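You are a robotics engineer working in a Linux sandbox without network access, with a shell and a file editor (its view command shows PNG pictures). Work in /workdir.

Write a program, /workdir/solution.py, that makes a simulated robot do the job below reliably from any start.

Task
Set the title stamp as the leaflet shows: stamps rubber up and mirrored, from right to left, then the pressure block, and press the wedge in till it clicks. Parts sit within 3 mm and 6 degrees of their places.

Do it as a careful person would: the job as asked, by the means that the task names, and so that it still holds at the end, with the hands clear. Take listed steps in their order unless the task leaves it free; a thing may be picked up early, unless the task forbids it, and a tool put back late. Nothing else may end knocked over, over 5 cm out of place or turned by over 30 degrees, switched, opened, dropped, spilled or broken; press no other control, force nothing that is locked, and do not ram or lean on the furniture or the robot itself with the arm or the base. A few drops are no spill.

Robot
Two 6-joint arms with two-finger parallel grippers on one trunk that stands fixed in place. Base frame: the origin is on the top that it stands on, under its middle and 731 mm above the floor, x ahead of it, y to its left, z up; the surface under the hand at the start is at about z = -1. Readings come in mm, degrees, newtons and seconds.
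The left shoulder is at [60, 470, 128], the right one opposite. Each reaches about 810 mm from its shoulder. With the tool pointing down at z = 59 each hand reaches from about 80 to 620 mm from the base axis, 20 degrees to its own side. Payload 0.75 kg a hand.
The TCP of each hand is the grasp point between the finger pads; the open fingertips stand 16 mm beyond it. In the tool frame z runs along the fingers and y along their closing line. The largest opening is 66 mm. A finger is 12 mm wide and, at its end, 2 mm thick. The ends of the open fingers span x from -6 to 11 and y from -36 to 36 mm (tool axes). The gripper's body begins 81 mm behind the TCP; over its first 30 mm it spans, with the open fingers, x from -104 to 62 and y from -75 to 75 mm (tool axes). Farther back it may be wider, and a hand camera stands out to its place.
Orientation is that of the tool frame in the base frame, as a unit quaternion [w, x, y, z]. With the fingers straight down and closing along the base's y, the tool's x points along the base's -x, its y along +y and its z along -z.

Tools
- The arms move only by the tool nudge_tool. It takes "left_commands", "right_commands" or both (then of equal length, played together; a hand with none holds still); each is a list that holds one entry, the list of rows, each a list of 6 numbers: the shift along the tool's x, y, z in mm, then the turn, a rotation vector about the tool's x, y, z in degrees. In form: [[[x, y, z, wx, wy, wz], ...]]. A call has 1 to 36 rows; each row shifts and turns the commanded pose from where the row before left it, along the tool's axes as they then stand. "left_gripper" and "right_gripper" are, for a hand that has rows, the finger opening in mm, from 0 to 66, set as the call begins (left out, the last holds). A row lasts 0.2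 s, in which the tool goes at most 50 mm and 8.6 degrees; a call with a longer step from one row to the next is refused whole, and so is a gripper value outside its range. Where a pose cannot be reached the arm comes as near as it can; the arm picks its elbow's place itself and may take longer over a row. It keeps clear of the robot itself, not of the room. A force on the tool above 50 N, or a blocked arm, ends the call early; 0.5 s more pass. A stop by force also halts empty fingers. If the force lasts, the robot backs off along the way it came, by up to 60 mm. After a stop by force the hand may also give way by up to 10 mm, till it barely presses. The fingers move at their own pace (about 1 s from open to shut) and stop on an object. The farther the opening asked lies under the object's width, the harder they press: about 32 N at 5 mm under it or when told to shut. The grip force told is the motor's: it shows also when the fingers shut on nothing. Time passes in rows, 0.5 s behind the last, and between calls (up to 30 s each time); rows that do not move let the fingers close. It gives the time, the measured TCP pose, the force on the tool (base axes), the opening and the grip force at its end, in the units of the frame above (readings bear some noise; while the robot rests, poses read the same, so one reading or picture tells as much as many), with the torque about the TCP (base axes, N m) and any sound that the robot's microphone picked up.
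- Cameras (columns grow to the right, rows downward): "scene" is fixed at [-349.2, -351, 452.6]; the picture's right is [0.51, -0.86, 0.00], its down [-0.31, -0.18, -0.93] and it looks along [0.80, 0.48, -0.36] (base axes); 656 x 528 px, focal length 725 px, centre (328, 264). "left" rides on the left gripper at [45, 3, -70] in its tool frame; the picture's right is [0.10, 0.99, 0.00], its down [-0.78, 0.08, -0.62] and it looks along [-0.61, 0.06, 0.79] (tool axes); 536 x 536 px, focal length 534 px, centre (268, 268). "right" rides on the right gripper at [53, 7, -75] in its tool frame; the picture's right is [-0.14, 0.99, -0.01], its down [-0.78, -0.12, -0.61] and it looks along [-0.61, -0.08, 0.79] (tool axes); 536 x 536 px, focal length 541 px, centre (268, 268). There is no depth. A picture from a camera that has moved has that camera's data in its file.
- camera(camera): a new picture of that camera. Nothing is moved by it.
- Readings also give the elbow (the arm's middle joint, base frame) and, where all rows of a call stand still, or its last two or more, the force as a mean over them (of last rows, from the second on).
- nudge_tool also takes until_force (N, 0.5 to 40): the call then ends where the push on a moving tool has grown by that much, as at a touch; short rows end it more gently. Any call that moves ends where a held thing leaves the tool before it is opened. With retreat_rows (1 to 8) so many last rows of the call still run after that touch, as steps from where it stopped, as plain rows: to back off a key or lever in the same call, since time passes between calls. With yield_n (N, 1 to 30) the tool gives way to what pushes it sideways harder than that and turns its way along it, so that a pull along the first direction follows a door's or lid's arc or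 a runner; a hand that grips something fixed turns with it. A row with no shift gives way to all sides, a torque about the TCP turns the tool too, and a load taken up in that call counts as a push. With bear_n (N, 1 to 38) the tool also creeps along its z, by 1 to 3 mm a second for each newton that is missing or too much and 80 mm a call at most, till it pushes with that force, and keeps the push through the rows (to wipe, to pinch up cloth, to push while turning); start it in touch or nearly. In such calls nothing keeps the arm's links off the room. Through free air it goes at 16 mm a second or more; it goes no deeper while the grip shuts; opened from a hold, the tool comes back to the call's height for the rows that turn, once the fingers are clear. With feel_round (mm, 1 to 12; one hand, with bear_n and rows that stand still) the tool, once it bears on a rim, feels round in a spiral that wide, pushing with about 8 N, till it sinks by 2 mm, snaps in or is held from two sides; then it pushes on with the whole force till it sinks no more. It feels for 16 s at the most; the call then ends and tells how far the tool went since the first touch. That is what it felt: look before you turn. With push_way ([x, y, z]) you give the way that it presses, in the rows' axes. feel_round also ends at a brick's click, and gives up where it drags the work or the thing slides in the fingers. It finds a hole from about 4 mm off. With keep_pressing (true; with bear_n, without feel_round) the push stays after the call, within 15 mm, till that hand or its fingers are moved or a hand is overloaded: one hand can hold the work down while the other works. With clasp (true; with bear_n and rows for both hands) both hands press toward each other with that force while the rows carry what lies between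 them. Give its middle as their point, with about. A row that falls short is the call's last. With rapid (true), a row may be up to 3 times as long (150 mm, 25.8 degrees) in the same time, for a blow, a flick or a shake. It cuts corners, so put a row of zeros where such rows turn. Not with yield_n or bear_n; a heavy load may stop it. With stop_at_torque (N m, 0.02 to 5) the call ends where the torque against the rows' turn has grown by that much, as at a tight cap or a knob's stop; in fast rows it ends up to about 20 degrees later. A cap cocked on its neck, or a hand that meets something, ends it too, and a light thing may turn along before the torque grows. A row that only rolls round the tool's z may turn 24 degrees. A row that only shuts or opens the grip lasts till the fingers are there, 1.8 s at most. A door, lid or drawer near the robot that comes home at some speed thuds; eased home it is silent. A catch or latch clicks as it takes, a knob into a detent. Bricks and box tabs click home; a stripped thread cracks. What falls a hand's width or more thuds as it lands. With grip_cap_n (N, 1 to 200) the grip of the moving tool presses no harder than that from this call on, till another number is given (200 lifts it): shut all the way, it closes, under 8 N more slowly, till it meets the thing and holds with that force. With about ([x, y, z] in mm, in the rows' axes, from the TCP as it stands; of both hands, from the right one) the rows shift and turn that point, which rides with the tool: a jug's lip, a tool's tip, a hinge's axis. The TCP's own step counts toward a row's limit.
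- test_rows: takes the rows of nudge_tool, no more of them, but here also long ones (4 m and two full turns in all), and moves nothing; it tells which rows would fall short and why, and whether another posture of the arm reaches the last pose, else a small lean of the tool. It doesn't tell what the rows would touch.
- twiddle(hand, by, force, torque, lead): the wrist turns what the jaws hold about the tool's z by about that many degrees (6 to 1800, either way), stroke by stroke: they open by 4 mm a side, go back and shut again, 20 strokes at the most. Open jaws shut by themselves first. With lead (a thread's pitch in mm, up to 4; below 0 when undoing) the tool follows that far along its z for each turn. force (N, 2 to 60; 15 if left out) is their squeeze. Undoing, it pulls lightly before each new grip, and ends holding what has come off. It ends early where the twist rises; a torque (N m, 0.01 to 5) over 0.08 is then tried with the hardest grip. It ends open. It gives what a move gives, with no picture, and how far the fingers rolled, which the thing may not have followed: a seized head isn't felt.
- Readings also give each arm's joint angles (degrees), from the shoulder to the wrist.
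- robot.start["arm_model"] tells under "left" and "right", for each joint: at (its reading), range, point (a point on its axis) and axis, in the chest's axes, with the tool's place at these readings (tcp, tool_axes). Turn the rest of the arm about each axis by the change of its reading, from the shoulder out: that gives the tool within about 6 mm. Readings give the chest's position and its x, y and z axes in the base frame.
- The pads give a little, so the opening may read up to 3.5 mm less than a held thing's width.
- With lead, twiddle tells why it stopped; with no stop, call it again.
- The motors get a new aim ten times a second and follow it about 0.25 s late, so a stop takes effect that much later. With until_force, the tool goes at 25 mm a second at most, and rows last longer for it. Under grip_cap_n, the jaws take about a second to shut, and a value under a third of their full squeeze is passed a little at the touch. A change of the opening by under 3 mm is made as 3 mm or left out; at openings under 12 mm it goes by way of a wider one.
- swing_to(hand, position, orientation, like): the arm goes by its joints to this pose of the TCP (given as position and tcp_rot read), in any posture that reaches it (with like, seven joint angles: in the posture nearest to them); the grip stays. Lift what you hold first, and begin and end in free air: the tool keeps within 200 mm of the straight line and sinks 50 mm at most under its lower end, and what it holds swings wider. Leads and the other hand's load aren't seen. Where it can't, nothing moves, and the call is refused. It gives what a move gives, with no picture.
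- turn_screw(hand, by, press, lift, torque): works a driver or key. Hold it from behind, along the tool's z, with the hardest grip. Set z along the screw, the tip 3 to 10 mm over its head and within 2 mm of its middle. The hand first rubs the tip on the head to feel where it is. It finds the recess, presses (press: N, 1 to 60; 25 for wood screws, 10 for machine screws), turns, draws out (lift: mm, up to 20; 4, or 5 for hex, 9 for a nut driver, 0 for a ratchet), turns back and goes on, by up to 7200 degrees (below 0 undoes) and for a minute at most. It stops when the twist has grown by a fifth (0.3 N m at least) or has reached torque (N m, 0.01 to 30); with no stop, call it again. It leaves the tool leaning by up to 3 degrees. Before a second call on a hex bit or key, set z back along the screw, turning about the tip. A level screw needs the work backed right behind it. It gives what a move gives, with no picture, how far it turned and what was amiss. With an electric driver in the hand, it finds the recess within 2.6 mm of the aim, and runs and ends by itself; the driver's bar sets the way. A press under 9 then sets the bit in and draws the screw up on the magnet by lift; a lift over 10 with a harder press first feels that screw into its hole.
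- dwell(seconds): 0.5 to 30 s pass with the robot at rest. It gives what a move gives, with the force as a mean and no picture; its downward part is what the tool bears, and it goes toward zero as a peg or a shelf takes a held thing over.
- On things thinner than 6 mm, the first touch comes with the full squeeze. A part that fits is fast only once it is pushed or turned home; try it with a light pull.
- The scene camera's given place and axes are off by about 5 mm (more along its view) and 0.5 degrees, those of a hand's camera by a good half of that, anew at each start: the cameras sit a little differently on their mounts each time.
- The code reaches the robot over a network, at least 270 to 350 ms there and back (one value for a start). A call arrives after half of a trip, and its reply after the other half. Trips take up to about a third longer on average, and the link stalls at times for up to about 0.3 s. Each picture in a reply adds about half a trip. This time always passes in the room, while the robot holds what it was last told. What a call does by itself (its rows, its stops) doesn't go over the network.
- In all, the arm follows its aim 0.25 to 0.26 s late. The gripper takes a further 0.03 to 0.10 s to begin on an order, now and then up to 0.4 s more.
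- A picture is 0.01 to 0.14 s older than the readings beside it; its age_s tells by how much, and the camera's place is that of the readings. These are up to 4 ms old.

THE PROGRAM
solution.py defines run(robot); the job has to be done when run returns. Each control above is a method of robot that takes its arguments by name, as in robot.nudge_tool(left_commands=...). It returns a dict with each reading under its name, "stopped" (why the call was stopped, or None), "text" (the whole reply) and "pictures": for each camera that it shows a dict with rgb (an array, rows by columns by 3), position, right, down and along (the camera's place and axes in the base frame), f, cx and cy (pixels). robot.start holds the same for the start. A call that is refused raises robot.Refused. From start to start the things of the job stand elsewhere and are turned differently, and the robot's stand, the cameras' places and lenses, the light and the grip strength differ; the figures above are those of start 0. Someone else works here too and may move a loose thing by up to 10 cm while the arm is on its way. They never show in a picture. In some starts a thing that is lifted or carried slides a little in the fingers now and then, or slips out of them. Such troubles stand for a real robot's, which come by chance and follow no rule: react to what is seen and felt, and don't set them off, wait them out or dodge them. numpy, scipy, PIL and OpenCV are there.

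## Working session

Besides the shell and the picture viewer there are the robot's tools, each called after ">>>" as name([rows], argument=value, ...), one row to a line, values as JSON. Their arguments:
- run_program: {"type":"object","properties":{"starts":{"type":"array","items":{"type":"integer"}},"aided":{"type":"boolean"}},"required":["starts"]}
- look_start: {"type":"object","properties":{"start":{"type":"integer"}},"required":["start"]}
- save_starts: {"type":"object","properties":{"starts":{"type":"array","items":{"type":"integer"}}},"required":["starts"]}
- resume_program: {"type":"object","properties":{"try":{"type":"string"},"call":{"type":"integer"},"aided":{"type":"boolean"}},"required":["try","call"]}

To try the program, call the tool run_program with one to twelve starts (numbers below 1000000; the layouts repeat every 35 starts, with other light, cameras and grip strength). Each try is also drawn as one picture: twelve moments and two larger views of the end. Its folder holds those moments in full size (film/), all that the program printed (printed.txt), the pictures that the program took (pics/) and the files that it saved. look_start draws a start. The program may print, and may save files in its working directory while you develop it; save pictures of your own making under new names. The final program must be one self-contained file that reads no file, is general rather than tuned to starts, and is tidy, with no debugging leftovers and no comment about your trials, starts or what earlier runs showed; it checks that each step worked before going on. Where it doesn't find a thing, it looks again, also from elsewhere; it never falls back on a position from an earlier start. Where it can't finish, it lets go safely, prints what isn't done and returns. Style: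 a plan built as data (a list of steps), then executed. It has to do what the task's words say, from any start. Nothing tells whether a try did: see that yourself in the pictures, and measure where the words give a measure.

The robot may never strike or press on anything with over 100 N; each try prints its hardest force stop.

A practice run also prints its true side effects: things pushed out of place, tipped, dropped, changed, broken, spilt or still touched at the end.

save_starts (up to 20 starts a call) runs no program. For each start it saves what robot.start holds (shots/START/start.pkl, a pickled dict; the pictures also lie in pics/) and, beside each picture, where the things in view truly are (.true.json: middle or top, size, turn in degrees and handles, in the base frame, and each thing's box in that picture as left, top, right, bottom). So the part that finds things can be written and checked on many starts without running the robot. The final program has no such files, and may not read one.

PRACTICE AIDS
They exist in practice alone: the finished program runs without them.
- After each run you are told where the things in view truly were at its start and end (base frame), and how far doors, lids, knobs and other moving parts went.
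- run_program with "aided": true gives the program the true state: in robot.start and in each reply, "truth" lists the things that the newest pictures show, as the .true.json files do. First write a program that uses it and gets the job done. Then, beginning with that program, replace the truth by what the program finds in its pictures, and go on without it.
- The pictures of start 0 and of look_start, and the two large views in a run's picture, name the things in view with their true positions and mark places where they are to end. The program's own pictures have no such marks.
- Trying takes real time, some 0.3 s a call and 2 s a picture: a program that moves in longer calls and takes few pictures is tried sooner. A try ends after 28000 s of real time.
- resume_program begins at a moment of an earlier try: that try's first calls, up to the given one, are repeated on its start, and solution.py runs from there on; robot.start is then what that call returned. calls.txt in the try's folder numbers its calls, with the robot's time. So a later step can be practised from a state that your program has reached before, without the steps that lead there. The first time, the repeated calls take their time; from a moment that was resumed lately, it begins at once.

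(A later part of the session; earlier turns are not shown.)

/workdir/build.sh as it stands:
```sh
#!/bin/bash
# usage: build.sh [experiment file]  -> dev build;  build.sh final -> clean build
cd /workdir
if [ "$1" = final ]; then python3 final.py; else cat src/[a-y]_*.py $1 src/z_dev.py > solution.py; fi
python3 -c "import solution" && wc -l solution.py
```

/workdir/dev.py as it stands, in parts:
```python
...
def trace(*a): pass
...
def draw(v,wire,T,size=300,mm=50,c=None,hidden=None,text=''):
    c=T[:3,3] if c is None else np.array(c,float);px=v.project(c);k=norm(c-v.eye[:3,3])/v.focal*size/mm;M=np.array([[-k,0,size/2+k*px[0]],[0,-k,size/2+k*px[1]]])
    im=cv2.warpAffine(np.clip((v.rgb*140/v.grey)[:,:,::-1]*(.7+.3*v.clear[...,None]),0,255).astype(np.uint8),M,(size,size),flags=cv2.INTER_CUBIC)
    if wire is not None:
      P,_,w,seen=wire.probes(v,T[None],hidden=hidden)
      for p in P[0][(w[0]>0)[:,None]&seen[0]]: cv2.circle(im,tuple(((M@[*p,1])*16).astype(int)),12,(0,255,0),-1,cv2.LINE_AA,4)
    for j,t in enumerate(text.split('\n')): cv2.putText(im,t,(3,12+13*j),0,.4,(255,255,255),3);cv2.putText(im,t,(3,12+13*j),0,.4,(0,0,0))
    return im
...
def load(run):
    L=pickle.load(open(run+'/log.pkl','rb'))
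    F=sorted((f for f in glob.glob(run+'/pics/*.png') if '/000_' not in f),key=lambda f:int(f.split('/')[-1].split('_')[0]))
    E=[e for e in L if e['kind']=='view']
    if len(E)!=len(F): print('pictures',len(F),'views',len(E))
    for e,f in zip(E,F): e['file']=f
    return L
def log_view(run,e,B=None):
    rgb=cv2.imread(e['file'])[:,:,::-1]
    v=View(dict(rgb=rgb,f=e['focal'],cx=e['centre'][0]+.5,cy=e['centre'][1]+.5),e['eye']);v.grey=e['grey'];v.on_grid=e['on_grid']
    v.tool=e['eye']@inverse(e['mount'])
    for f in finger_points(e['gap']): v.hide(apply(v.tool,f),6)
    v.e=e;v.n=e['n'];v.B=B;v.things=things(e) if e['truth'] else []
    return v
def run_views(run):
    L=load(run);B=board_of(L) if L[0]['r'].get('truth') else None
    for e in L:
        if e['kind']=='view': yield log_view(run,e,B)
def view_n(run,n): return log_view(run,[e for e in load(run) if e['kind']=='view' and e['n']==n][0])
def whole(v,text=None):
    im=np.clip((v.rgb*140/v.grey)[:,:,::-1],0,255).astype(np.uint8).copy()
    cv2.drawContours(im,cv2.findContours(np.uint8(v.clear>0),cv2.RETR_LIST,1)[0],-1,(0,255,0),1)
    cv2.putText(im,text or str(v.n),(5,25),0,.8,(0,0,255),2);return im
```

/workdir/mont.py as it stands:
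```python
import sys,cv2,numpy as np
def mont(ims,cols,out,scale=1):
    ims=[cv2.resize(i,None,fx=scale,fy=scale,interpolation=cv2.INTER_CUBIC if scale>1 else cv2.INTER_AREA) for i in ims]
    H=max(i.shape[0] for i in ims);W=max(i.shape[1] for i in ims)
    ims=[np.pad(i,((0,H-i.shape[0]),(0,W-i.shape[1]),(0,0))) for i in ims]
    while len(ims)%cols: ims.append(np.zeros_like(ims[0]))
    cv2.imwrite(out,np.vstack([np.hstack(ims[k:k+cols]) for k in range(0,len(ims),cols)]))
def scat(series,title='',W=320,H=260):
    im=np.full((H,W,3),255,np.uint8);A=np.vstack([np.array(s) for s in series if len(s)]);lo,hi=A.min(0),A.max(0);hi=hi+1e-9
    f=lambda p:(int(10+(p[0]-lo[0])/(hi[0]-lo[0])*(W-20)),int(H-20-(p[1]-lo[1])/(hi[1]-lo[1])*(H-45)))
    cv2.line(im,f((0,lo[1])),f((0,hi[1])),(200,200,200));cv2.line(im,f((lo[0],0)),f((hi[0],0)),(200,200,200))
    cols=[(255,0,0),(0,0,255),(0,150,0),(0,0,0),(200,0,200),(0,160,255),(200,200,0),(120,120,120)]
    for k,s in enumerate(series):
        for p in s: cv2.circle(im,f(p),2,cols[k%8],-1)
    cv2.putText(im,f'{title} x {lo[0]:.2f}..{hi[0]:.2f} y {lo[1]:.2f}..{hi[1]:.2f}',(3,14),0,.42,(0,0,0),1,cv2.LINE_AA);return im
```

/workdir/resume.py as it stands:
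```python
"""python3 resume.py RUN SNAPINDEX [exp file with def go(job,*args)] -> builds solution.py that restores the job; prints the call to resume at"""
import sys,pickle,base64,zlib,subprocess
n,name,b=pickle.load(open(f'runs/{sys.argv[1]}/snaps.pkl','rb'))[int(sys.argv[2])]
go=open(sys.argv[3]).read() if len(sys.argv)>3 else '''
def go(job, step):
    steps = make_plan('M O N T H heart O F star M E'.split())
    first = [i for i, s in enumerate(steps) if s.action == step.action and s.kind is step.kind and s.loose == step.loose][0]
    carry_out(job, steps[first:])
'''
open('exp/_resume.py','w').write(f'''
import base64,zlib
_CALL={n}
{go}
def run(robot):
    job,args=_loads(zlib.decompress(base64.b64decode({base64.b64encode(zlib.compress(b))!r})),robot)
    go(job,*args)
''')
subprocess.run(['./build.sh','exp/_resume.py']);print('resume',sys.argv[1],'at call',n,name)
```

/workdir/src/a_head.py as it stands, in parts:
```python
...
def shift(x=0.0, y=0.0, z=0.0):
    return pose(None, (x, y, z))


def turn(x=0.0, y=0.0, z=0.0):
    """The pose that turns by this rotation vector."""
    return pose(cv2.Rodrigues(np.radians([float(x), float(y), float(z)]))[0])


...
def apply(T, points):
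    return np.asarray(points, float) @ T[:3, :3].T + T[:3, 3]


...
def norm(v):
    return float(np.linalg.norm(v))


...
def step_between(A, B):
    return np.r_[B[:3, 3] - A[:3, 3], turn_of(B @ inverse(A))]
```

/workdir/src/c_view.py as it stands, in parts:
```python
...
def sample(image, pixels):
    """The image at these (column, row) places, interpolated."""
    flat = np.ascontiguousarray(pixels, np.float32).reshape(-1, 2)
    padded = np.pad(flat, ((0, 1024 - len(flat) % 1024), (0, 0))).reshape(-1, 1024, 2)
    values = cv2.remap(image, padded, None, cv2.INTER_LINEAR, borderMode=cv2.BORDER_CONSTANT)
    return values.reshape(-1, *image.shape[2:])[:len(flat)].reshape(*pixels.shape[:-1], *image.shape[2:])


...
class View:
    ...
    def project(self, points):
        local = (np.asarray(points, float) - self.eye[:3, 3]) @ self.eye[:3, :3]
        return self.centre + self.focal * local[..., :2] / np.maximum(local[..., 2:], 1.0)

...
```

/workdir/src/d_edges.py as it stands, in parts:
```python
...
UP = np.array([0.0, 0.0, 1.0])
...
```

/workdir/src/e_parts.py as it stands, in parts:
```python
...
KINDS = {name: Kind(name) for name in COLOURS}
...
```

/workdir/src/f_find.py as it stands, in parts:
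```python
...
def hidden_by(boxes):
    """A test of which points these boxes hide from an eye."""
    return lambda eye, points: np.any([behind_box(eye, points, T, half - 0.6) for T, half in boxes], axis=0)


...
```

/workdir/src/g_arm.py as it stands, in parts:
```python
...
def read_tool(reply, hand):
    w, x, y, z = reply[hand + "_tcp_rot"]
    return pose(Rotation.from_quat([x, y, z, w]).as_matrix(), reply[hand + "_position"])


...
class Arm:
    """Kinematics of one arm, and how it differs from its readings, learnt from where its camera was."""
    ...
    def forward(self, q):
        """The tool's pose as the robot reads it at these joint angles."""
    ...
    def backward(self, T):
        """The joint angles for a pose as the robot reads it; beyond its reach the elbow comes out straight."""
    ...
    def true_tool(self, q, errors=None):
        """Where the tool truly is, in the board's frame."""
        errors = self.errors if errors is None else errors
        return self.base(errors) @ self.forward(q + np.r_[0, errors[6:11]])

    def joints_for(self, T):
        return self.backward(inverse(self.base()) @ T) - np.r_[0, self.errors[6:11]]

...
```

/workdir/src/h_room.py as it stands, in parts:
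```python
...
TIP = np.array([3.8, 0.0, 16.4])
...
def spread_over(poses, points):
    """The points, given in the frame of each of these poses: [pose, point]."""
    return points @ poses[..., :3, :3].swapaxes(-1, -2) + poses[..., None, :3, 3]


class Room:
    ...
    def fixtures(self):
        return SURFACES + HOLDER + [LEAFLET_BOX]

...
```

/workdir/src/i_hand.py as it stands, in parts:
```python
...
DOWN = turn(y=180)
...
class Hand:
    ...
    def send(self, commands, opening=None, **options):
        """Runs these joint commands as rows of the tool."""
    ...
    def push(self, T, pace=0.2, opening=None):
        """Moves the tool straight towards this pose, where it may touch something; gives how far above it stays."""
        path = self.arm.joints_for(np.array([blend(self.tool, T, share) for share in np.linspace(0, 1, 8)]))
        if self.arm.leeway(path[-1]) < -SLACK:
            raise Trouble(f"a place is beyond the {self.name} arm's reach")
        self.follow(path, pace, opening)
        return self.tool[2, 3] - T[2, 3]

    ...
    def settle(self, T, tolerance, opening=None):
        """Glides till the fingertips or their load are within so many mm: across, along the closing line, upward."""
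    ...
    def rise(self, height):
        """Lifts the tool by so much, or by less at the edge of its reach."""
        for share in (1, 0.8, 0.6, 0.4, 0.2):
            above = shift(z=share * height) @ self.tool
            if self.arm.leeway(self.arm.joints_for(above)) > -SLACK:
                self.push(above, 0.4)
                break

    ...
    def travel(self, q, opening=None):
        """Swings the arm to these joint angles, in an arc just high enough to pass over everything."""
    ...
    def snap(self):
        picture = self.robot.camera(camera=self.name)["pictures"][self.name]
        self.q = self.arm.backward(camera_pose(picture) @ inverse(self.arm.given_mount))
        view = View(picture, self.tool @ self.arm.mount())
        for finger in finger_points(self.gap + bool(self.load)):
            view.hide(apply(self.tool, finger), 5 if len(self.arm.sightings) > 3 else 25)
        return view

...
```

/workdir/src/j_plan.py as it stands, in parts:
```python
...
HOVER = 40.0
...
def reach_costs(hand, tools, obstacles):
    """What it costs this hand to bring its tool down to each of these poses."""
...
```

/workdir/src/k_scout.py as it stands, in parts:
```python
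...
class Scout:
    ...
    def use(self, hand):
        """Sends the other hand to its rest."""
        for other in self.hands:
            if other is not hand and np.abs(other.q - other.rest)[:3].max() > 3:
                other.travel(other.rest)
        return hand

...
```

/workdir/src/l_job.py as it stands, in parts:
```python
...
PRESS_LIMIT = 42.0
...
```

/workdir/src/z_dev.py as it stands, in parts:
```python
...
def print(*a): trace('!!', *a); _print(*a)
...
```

```bash
cd /workdir && cat runs/016_start3/trace.txt; python3 - <<'E'
from dev import *
F=sorted(glob.glob('runs/016_start3/pics/*.png'));print(F[:3],len(F))
mont([cv2.imread(f)[:330,100:440] for f in F[-12:]],6,'view/a.png',.9)
E
```

```text
left [[  -0.     -1.      0.   -106.43]
 [  -1.      0.      0.      3.92]
 [  -0.      0.     -1.     60.15]
 [   0.      0.      0.      1.  ]]
  press -2.50 [ 0.   -0.52  2.04] [-1.1  3.6  2.6] True [-0.16 -0.59  2.45] [-0.13 -0.02 -0.16] [-0.14  0.6   0.62  0.1  -0.45 -0.17]
  press 0.00 [-0.13 -0.59  0.27] [-0.7  3.5  2.6] True [-0.34 -0.66  0.62] [-0.11 -0.03 -0.17] [-0.11  0.82  0.43  0.44 -0.33 -0.12]
  press 2.50 [-0.09 -0.3  -0.96] [-4.7  8.2  4.3] True [ 0.04 -0.09 -0.41] [-0.49  0.12 -0.03] [-0.1   0.83  0.27  0.45 -0.72  0.11]
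  press 5.00 [ 2.25  0.15 -1.32] [-1.3  2.8 12. ] True [ 2.28  0.31 -0.63] [-0.47  0.06 -0.06] [-0.1   0.94  0.94  0.44 -0.47 -0.1 ]
  press 7.50 [ 2.35  0.17 -1.44] [ 0.   2.6 13.7] True [ 2.08  0.05 -0.98] [-0.11  0.03 -0.13] [-0.04  1.    1.35  0.45 -0.51 -0.  ]
  press 10.00 [ 3.11  0.15 -1.44] [-0.2  2.5 16.1] True [ 3.04  0.31 -0.87] [-0.44  0.03 -0.05] [ 0.01  1.34  1.33  0.43 -0.44  0.02]
  press 12.50 [ 2.97 -0.01 -1.42] [-1.5  3.5 16.5] True [ 3.17  0.33 -0.81] [-0.53  0.13  0.02] [ 0.11  1.58  1.5   0.45 -0.71  0.12]
  press 15.00 [ 4.22 -0.04 -1.98] [-2.4  5.2 19.2] True [ 4.27 -0.03 -1.5 ] [-0.08  0.06 -0.1 ] [ 0.18  1.97  1.27  0.47 -0.23 -0.11]
  press 17.50 [ 4.33  0.   -2.02] [-2.6  4.  21. ] True [ 3.98 -0.13 -1.84] [-0.05  0.07 -0.09] [ 0.2   2.24  1.37  0.54 -0.18  0.16]
  press 20.00 [ 4.91 -0.17 -2.08] [-3.7  4.8 22.2] True [ 4.89 -0.08 -1.8 ] [-0.06  0.13 -0.01] [ 0.23  2.54  1.41  0.59 -0.29 -0.15]
  press 22.50 [ 5.04 -0.2  -2.15] [-3.4  8.  27.6] True [ 5.02 -0.06 -1.85] [-0.08  0.15 -0.01] [ 0.27  2.78  1.55  0.61 -0.45 -0.04]
  press 25.00 [ 5.65  0.08 -2.38] [-4.3  8.3 26.9] True [ 5.93  0.07 -1.95] [-0.09  0.22  0.02] [ 0.24  3.06  1.57  0.68 -0.42  0.02]
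  press 27.50 [ 7.47  0.29 -2.74] [-3.3  3.7 32.1] True [ 7.77  0.5  -2.31] [-0.1   0.22  0.03] [ 0.32  3.25  1.69  0.79 -0.01 -0.23]
  press 30.00 [ 6.73  0.33 -2.51] [-4.9  7.9 30.8] True [ 6.96  0.31 -2.11] [-0.08  0.28  0.07] [ 0.34  3.38  2.09  0.81 -0.37 -0.12]
  press 32.50 [ 7.18  0.57 -2.74] [-4.7  6.8 31.5] True [ 7.42  0.33 -2.2 ] [-0.09  0.24  0.05] [ 0.26  3.82  1.87  0.82 -0.35 -0.21]
  press 35.00 [ 8.34  0.61 -2.86] [-5.9  9.1 34.9] True [ 8.53  0.54 -2.42] [-0.07  0.3   0.07] [ 0.32  4.02  2.05  0.89 -0.36 -0.19]
  press 37.50 [ 8.82  0.55 -3.09] [-4.2  6.8 37. ] True [ 8.78  0.77 -2.34] [-0.33  0.24  0.08] [ 0.41  4.18  2.28  0.92 -0.46 -0.1 ]
  press 40.00 [ 9.57  0.69 -3.26] [-6.2  8.2 38. ] True [ 9.96  0.94 -2.46] [-0.42  0.33  0.14] [ 0.44  4.46  2.32  0.92 -0.44 -0.07]
!! cpu 2 calls 458
['runs/016_start3/pics/468_left.png', 'runs/016_start3/pics/475_left.png', 'runs/016_start3/pics/477_left.png'] 19
```

View /workdir/view/a.png

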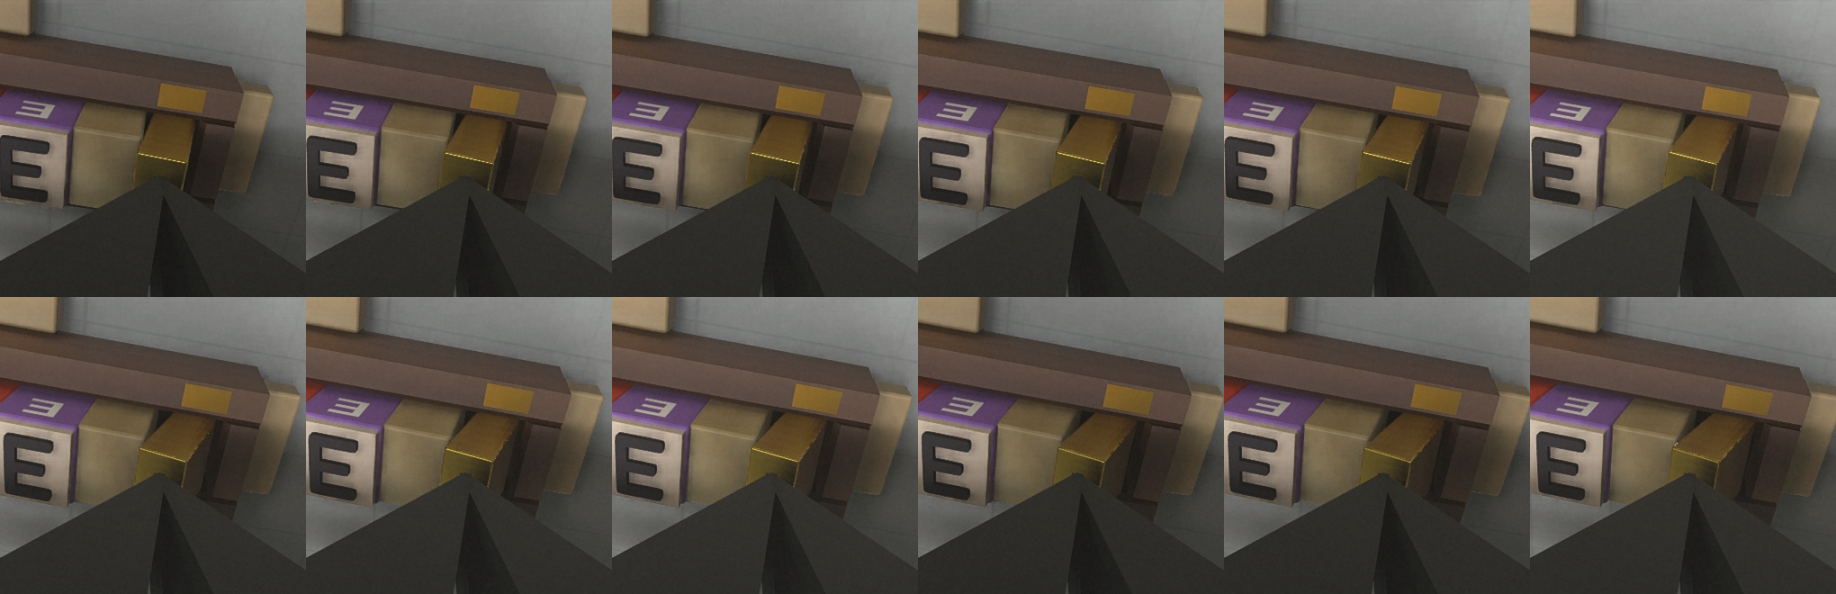

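```bash
cd /workdir && cat > t24.py <<'E'
from dev import *
import re
st=pickle.load(open('shots/3/start.pkl','rb'));arm=Arm('left',st)
L=pickle.load(open('runs/016_start3/log.pkl','rb'))
N=[e for e in L if e['kind']=='nudge_tool'][-19:-1]
D=np.array([[float(x) for x in re.findall(r'\[([^\]]*)\]',l)[-1].split()] for l in open('runs/016_start3/trace.txt') if l.startswith('  press')])
TAU=[]
for e in N:
    r=e['r'];q=arm.backward(read_tool(r,'left'));T=arm.forward(q)
    J=np.array([step_between(T,arm.forward(q+.01*d))/.01 for d in np.eye(6)])
    TAU.append(J[:,:3]@r['left_contact_force']*57.3e-3+J[:,3:]@r['left_ft_torque'])
TAU=np.array(TAU);print(q);print(np.c_[TAU,D])
for j in range(6): print(j,np.polyfit(D[:,j],TAU[:,j],1),np.corrcoef(D[:,j],TAU[:,j])[0,1])
E
python3 t24.py
```

```text
[-61.4   18.01  97.55   1.11  58.54 -64.45]
[[ -0.22  -0.7   -0.65  -0.02  -0.05   0.01  -0.14   0.6    0.62   0.1   -0.45  -0.17]
 [ -0.09  -0.73  -0.75  -0.09  -0.12   0.01  -0.11   0.82   0.43   0.44  -0.33  -0.12]
 [ -0.59  -1.2    0.63  -0.25   0.99   0.    -0.1    0.83   0.27   0.45  -0.72   0.11]
 [ -0.44  -4.75  -3.38  -0.2   -0.13  -0.02  -0.1    0.94   0.94   0.44  -0.47  -0.1 ]
 [ -0.    -5.55  -4.14  -0.05  -0.33  -0.01  -0.04   1.     1.35   0.45  -0.51  -0.  ]
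 [ -0.07  -6.63  -4.85  -0.13  -0.39  -0.04   0.01   1.34   1.33   0.43  -0.44   0.02]
 [ -0.37  -6.74  -4.51  -0.23  -0.12  -0.02   0.11   1.58   1.5    0.45  -0.71   0.12]
 [ -0.36  -8.01  -4.87  -0.16   0.01  -0.02   0.18   1.97   1.27   0.47  -0.23  -0.11]
 [ -0.7   -8.8   -5.66  -0.35  -0.19  -0.01   0.2    2.24   1.37   0.54  -0.18   0.16]
 [ -0.89  -9.13  -5.49  -0.52   0.15  -0.07   0.23   2.54   1.41   0.59  -0.29  -0.15]
 [ -0.13 -11.47  -6.31  -0.23   0.47  -0.04   0.27   2.78   1.55   0.61  -0.45  -0.04]
 [ -0.37 -11.01  -5.77  -0.3    0.72  -0.07   0.24   3.06   1.57   0.68  -0.42   0.02]
 [ -1.04 -13.47  -8.65  -0.46  -0.18  -0.01   0.32   3.25   1.69   0.79  -0.01  -0.23]
 [ -0.69 -12.88  -7.12  -0.54   0.41  -0.09   0.34   3.38   2.09   0.81  -0.37  -0.12]
 [ -0.86 -13.19  -7.6   -0.55   0.25  -0.07   0.26   3.82   1.87   0.82  -0.35  -0.21]
 [ -0.88 -14.62  -7.84  -0.54   0.59  -0.03   0.32   4.02   2.05   0.89  -0.36  -0.19]
 [ -0.71 -15.46  -9.14  -0.48   0.21  -0.04   0.41   4.18   2.28   0.92  -0.46  -0.1 ]
 [ -1.19 -15.9   -8.85  -0.76   0.49  -0.04   0.44   4.46   2.32   0.92  -0.44  -0.07]]
0 [-1.29 -0.33] -0.689633146324866
1 [-3.73 -0.04] -0.9694687952492331
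2 [-4.65  1.42] -0.9614070376242649
3 [-0.82  0.17] -0.8810917590077061
4 [-0.71 -0.13] -0.30960165227927083
5 [ 0.05 -0.03] 0.17229998874735547
```

```bash
cd /workdir && cat > exp/press1.py <<'E'
def go(self, step):
        wedge = self.room.row[-1]
        head = apply(wedge.pose, wedge.kind.half * UP)
        tools = np.array([shift(*head) @ turn(z=heading) @ DOWN @ turn(y=lean) @ shift(*-TIP)
                          for heading in range(0, 360, 15) for lean in range(-30, 31, 5)])
        costs = [reach_costs(hand, tools, self.room.fixtures()) + 0.2 * np.abs(tools[:, 0, 0]) for hand in self.hands]
        which, best = np.unravel_index(np.argmin(costs), np.shape(costs))
        hand, tool = self.scout.use(self.hands[which]), tools[best]
        trace(hand.name, tool)
        hand.travel(hand.arm.joints_for(shift(z=25) @ tool), 0)
        hand.settle(shift(z=5) @ tool, (1, 1, 2))
        unloaded, lead = hand.force, np.zeros(2)
        hand.push(tool)
        lag = hand.command - hand.arm.joints_for(tool)
        K = np.array([3.8, 3.8, 3.8, .8, .8, .8])
        for force in np.arange(0, 41, 2.5):
            q = hand.arm.joints_for(shift(*lead) @ tool)
            z = spread_over(hand.arm.true_tool(q + np.vstack([np.zeros(6), np.eye(6)])), TIP[None])[:, 0, 2]
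            hand.send(np.linspace(hand.command, q + lag + force * np.degrees(z[0] - z[1:]) / 1000 / K, 4)[1:])
            drift = (apply(hand.tool, TIP) - head)[:2]
            lead -= 0.7 * drift
            v = hand.snap()
            trace("  press", force, apply(hand.tool, TIP) - head, hand.force - unloaded, lead, hand.command - hand.q)
            if hand.heard_click or (hand.force - unloaded)[2] > PRESS_LIMIT or norm(drift) > 9:
                break
        hand.rise(HOVER)
E
python3 resume.py 015_start3 26 exp/press1.py
```

```text
1624 solution.py
resume 015_start3 at call 416 press
```

>>> resume_program(try="015_start3", call=416, aided=true)

```text
start 3: the program ran to its end; ended at 928 s after 25 calls; force stops 0; side effects: none; picture: runs/017_start3/film.png
truly, at the start (base frame, mm): letter stamp middle [300.0, 221.0, 24.0], turned 139.0 degrees; letter stamp middle [222.0, -253.0, 24.0], turned 50.0 degrees; letter stamp middle [178.0, 143.0, 24.0], turned -173.0 degrees; letter stamp middle [355.0, -316.0, 24.0], turned 163.0 degrees; letter stamp middle [274.0, 296.0, 24.0], turned -91.0 degrees; heart stamp middle [188.0, -110.0, 24.0], turned 36.0 degrees; letter stamp middle [332.0, 139.0, 24.0], turned 61.0 degrees; letter stamp middle [272.0, -307.0, 24.0], turned 177.0 degrees; star stamp middle [438.0, 42.0, 24.0], turned -35.0 degrees; letter stamp middle [294.0, -180.0, 24.0], turned -176.0 degrees; letter stamp middle [158.0, 215.0, 24.0], turned 104.0 degrees; pressure block middle [375.0, -8.0, 23.0], turned 151.0 degrees; locking wedge middle [422.0, -59.0, 15.0], turned 163.0 degrees; spare peg middle [344.0, -245.0, 24.0], turned -98.0 degrees; stamp holder middle [278.0, -10.0, 21.0], turned -85.0 degrees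; setting board middle [308.0, -7.0, 5.0], turned -85.0 degrees
truly, at the end (base frame, mm): letter stamp middle [273.0, 50.0, 34.0], turned -85.0 degrees; letter stamp middle [285.0, -93.0, 34.0], turned 95.0 degrees; letter stamp middle [284.0, -75.0, 34.0], turned -85.0 degrees; letter stamp middle [282.0, -58.0, 34.0], turned -85.0 degrees; letter stamp middle [281.0, -40.0, 34.0], turned -85.0 degrees; heart stamp middle [279.0, -22.0, 34.0], turned -85.0 degrees; letter stamp middle [278.0, -4.0, 34.0], turned 95.0 degrees; letter stamp middle [276.0, 14.0, 34.0], turned -85.0 degrees; star stamp middle [275.0, 32.0, 34.0], turned -85.0 degrees; letter stamp middle [287.0, -111.0, 34.0], turned -85.0 degrees; letter stamp middle [272.0, 68.0, 34.0], turned -85.0 degrees; pressure block middle [270.0, 84.0, 33.0], turned 95.0 degrees; locking wedge middle [269.0, 97.0, 36.0], turned 95.0 degrees; stamp holder middle [278.0, -9.0, 21.0], turned -85.0 degrees; setting board middle [308.0, -7.0, 5.0], turned -85.0 degrees; spare peg middle [228.0, 287.0, 24.0], turned -93.0 degrees
cpu 0 calls 441
```

```bash
cd /workdir && cat runs/017_start3/trace.txt
```

```text
left [[  -0.     -1.      0.   -106.43]
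 [  -1.      0.      0.      3.92]
 [  -0.      0.     -1.     60.15]
 [   0.      0.      0.      1.  ]]
  press 0.00 [1.52 0.12 1.48] [0.9 0.3 1.6] [-1.04 -0.03] [-0.12  0.57  0.94  0.23 -0.65 -0.34]
  press 2.50 [ 0.23 -0.28 -0.96] [0.9 0.  3.4] [-1.25  0.01] [-0.1   0.6   1.    0.24 -0.5  -0.09]
  press 5.00 [ 0.6  -0.15 -1.16] [ 1.8 -2.6  9.5] [-1.63 -0.02] [-0.09  0.84  1.2   0.27 -0.39 -0.08]
  press 7.50 [ 0.46 -0.06 -1.44] [ 0.7 -2.9 12.6] [-1.96 -0.05] [-0.08  1.09  1.37  0.26 -0.29 -0.17]
  press 10.00 [ 0.09 -0.17 -1.42] [ 2.4 -2.4 13.4] [-2.   -0.13] [-0.06  1.39  1.51  0.24 -0.27 -0.18]
  press 12.50 [-0.26 -0.22 -1.18] [ 1.7 -1.1 16.3] [-1.91 -0.16] [-0.07  1.82  1.51  0.22 -0.13 -0.19]
  press 15.00 [-1.15 -0.17 -1.46] [ 0.4  0.2 18.9] [-1.45 -0.05] [-0.15  2.05  1.7   0.26 -0.38 -0.46]
  press 17.50 [-1.32 -0.29 -1.56] [ 0.7 -0.8 20.4] [-0.3   0.09] [-0.16  2.41  1.73  0.27 -0.36 -0.46]
  press 20.00 [-1.46 -0.28 -1.58] [-0.5  2.7 22.6] [0.85 0.28] [-0.15  2.89  1.61  0.13 -0.29 -0.15]
CALL 439 ['heard: snap']
  press 22.50 [ 0.05 -0.34 -2.43] [ 0.9  1.  23.9] [0.87 0.52] [-0.1   3.21  1.56  0.13  0.1  -0.02]
!! cpu 0 calls 441
```

```bash
cd /workdir
grep -B12 -A12 'block: it does not' runs/015_start7/trace.txt | cut -c1-170; cat > rf.py <<'E'
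"""python3 rf.py RUN n n n : draws prior and result of the refits at these views"""
import sys
from dev import *
def refits(run):
    L=load(run);V={e['n']:e for e in L if e['kind']=='view'}
    for e in L:
        if e['kind']=='refit':
            def views(e=e):
                vs=[log_view(run,V[n]) for n in e['views']]
                for v,eye in zip(vs,e['eyes']): v.eye=eye
                return vs
            yield e,views
if __name__=='__main__':
    run='runs/'+sys.argv[1];ims=[]
    for e,views in refits(run):
        if str(e['views'][-1]) in sys.argv[2:]:
            k=KINDS[e['name']];hid=e['boxes'] and hidden_by(e['boxes'])
            for v in views(): ims+=[draw(v,k.wire if e['named'] else k.body_wire,T,330,55,c=e['prior'][:3,3],hidden=hid,text=f'{v.n} {t}') for T,t in((e['prior'],'prior'),(e['pose'],'%.2f'%e['score']))]
    mont(ims,min(6,len(ims)),'view/a.png',1)
E
```

```text
inspected block [ 27.34 153.45  13.  ] [0. 0. 1.] 0.54
block [ 27.34 153.45  13.  ] right [-93.5   0.   23. ] [-0.21  0.15 -0.97] [-0.26  0.   -0.97] [ 0.97 -0.   -0.26]
    refit [308] block [-0.22 -0.32  0.    0.    0.   -0.27] 0.83 of 0.83 0.83 0.83 seen 1.00 paint 0.94 glyph -
    refit [310] block [ 0.36  0.2   0.    0.    0.   -0.47] 0.84 of 0.83 0.84 0.83 seen 1.00 paint 0.95 glyph -
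    refit [314] block [-0.78 -0.12  0.42  0.33  0.78 -0.02] 0.92 of 0.90 0.92 0.92 seen 0.59 paint 0.94 glyph -
SNAP 23 314 insert
    refit [316] block [ 0.07  0.02 -0.07 -0.01 -0.34  0.01] 0.85 of 0.85 0.88 0.88 seen 0.60 paint 0.93 glyph -
    refit [320] block [ 0.06  0.13 -0.05 -0.03 -0.04  0.03] 0.68 of 0.68 0.65 0.76 seen 0.60 paint 0.91 glyph -
  rim [ 0.01  0.48 16.09 -0.13  0.05 -0.2 ]
  in [ 0.24  0.24 -0.02  0.14  0.14 -0.03] [-2.8, -5.3, 4.3]
  slid [ 0.67 -0.94  1.33  0.3   0.64  0.17] [6.7, 14.1, -0.6]
    refit [331] block [-2.89  0.11  0.55  0.06  0.15  0.1 ] 0.84 of 0.38 0.50 0.84 seen 0.57 paint 0.96 glyph -
!! block: it does not sit right
block [-96.39   0.11  23.55] left [-93.5   0.   23. ] [-0.  0. -1.] [ 0. -0. -1.] [-1.  0. -0.]
    refit [336] block [ 0.05  0.32  0.    0.   -0.    0.06] 0.88 of 0.88 0.88 0.88 seen 0.57 paint 0.97 glyph -
    refit [338] block [ 0.02 -0.07  0.    0.   -0.    0.15] 0.89 of 0.89 0.89 0.70 seen 0.67 paint 0.97 glyph -
    refit [344] block [ 0.39 -0.18  0.14 -0.   -0.22 -0.02] 0.85 of 0.85 0.86 0.62 seen 0.62 paint 0.97 glyph -
SNAP 24 344 insert
    refit [346] block [ 0.05 -0.05 -0.07 -0.   -0.06 -0.02] 0.83 of 0.83 0.79 0.79 seen 0.62 paint 0.96 glyph -
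    refit [349] block [ 0.04  0.01 -0.05 -0.01 -0.12 -0.  ] 0.87 of 0.87 0.87 0.73 seen 0.62 paint 0.96 glyph -
  rim [ 0.1   0.53 15.83 -0.06 -0.06 -0.11]
  in [-0.45 -0.23  1.04  0.04  0.07  0.17] [0.4, -0.7, 2.3]
  slid [ 0.91 -0.39  0.91 -0.23  0.3   0.3 ] [-3.8, 7.6, 1.0]
    refit [357] block [ 0.22 -0.03 -0.03  0.    0.07  0.  ] 0.86 of 0.86 0.87 0.87 seen 0.57 paint 0.96 glyph -
SNAP 25 357 set
```

```bash
cd /workdir && python3 rf.py 015_start7 320 331 336 && python3 - <<'E'
from dev import *
L=load('runs/015_start7')
for e in L:
    if e['kind']=='nudge_tool' and 322<e['n']<331: r=e['r'];print(e['n'],r['right_position'],r['right_finger_gap'],r['right_contact_force'])
E
```

```text
323 [321.1, 90.2, 73.5] 17.0 [6.0, 11.3, -0.1]
324 [321.2, 90.8, 74.9] 17.0 [6.4, 13.3, 0.3]
325 [320.7, 90.6, 58.8] 17.0 [-2.8, -5.3, 4.3]
326 [319.0, 87.1, 60.1] 17.0 [6.7, 14.1, -0.6]
327 [319.3, 86.0, 59.1] 28.9 [6.0, 10.0, -0.6]
328 [320.5, 85.5, 97.6] 28.9 [0.7, -0.8, -1.4]
329 [255.6, -398.5, 220.8] 28.9 [3.8, 1.2, 1.6]
330 [255.5, -398.5, 220.8] 28.9 [3.7, 1.3, 1.8]
```

View /workdir/view/a.png

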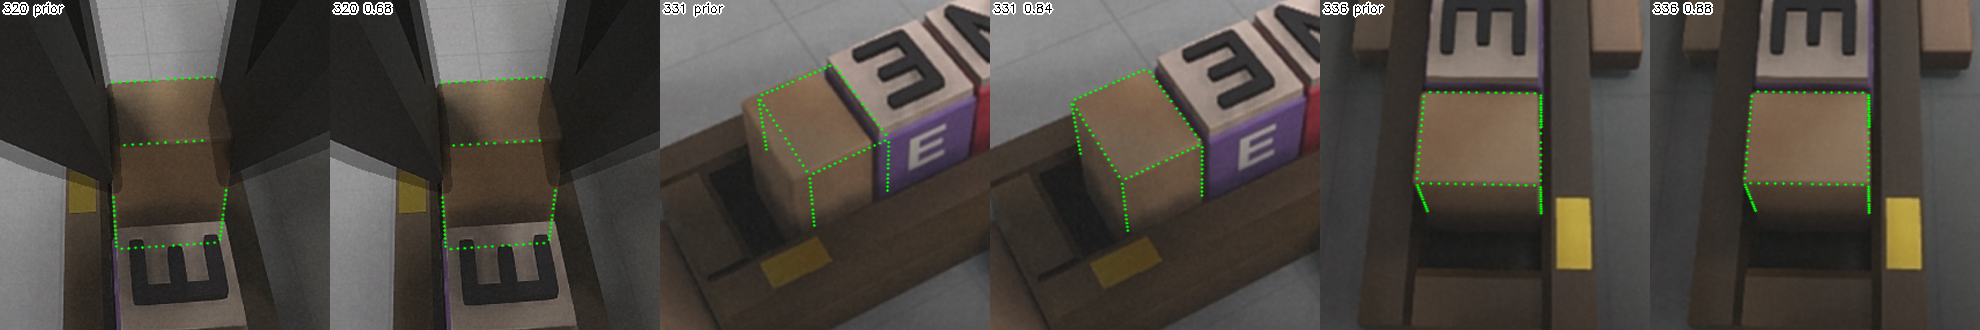

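```bash
cd /workdir && python3 - <<'E'
from dev import *
L=load('runs/013_start14')
for e in L:
    if e['kind']=='nudge_tool' and (528<e['n']<539 or 545<e['n']<558) and 'left_commands' in e['kw']: r=e['r'];print(e['n'],r['left_position'],r['left_finger_gap'],r['left_contact_force'],np.sum(e['kw']['left_commands'][0],0),r['left_joint angles'])
ims=[whole(view_n('runs/013_start14',n)) for n in (532,547,553)]
vs=[v for v in run_views('runs/015_start9')][:3]
g=np.stack(np.meshgrid(np.arange(-140,140,.2),np.arange(35,-35,-.2),[8.]),-1)[:,:,0]
ims=[]
for v in vs:
    im=np.clip(sample(v.rgb,v.project(g))*140/v.grey,0,255).astype(np.uint8)[:,:,::-1].copy()
    for x in range(0,1400,50): cv2.line(im,(x,0),(x,8+8*(x%250==200)),(0,0,255))
    for y in range(25,350,50): cv2.line(im,(0,y),(8,y),(0,0,255))
    ims.append(im);print(v.eye[:3,3])
cv2.imwrite('view/a.png',np.vstack(ims))
E
```

```text
531 [221.1, -61.1, 93.9] 65.8 [-2.6, 9.3, -2.1] [ 154.19 -390.61  124.23    1.35   -4.74  -32.38] [74.8, 44.2, 0.0, 47.4, -4.7, 87.5, 107.0]
533 [219.7, -61.2, 74.9] 37.7 [0.7, -2.3, 2.9] [-0.41  2.68 23.53 -0.59  0.2   0.02] [74.9, 44.2, 0.0, 51.1, -4.6, 83.6, 107.4]
534 [220.1, -61.4, 74.6] 49.7 [0.6, -1.8, 1.7] [ 0. -0.  0.  0. -0. -0.] [74.8, 44.2, 0.0, 51.2, -4.2, 83.4, 107.2]
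535 [218.7, -62.1, 118.9] 49.7 [-3.8, 9.8, -2.8] [  1.55  -3.95 -49.09   0.69   0.3   -0.53] [74.9, 43.6, 0.0, 43.8, -4.2, 91.0, 107.6]
536 [213.7, -65.2, 225.5] 65.8 [3.0, -8.9, 2.2] [  26.77  -11.02 -113.68   10.34   35.74  -30.24] [65.3, 23.3, 0.0, 64.8, 26.6, 69.0, 122.5]
538 [219.9, -14.6, 79.7] 65.8 [-0.9, 1.1, 1.9] [-22.77  68.34 136.97 -29.79  -9.17 150.69] [73.4, 33.6, 0.0, 69.1, -4.4, 76.8, -13.8]
546 [221.5, -59.6, 92.5] 65.8 [-3.4, 9.6, -0.9] [ 154.41 -391.17  122.49    1.32   -4.84  -32.15] [74.6, 43.7, 0.0, 48.6, -4.4, 86.8, 106.8]
548 [221.4, -60.7, 72.6] 37.7 [0.7, -1.5, 2.5] [ 0.04  3.01 24.03 -0.73  0.06  0.38] [74.7, 44.2, 0.0, 51.5, -4.5, 83.2, 106.9]
549 [220.0, -55.5, 66.6] 37.7 [-2.0, 10.1, -1.8] [-1.57  2.85  1.49 -0.9  -0.24 -0.12] [74.7, 44.6, 0.0, 51.9, -4.5, 84.1, 106.9]
550 [221.4, -61.1, 72.2] 37.7 [0.4, 0.7, -3.4] [ -0.39  -6.91 -19.41   2.96   0.91  -0.38] [74.7, 44.6, 0.0, 50.8, -4.5, 83.6, 107.2]
551 [220.9, -59.4, 69.4] 37.7 [3.0, -12.7, 0.5] [-1.31  2.46  3.48 -0.62 -0.15  0.2 ] [74.7, 44.3, 0.0, 51.9, -4.5, 82.9, 107.1]
552 [221.7, -57.0, 68.6] 37.7 [-1.6, 2.3, -0.2] [-0.48  2.74 14.68 -2.03 -0.57  0.09] [74.5, 44.4, 0.0, 52.0, -4.4, 83.4, 106.7]
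554 [222.9, -59.1, 50.7] 37.7 [0.2, -1.6, 2.7] [ 1.47  0.18 22.51  0.18  0.09 -0.14] [74.4, 45.3, 0.0, 53.7, -4.4, 80.4, 106.7]
555 [224.0, -59.1, 49.8] 37.7 [1.9, -8.6, -0.6] [ -0.8   -2.23 -15.86   1.58   0.47  -0.18] [74.3, 45.3, 0.0, 54.0, -4.4, 80.1, 107.0]
556 [223.4, -57.6, 47.5] 37.7 [3.8, -11.8, -0.1] [ 1.12  0.96  0.41 -0.11 -0.02  0.52] [74.3, 45.2, 0.0, 54.4, -4.4, 80.0, 107.0]
557 [223.3, -57.2, 47.5] 16.9 [1.0, -2.4, 0.2] [ 0.  0.  0.  0.  0. -0.] [74.3, 45.3, 0.0, 54.4, -4.4, 80.1, 107.0]
[ -7.51  30.46 343.78]
[-115.05  -52.41  263.11]
[ 63.39   5.03 282.71]
```

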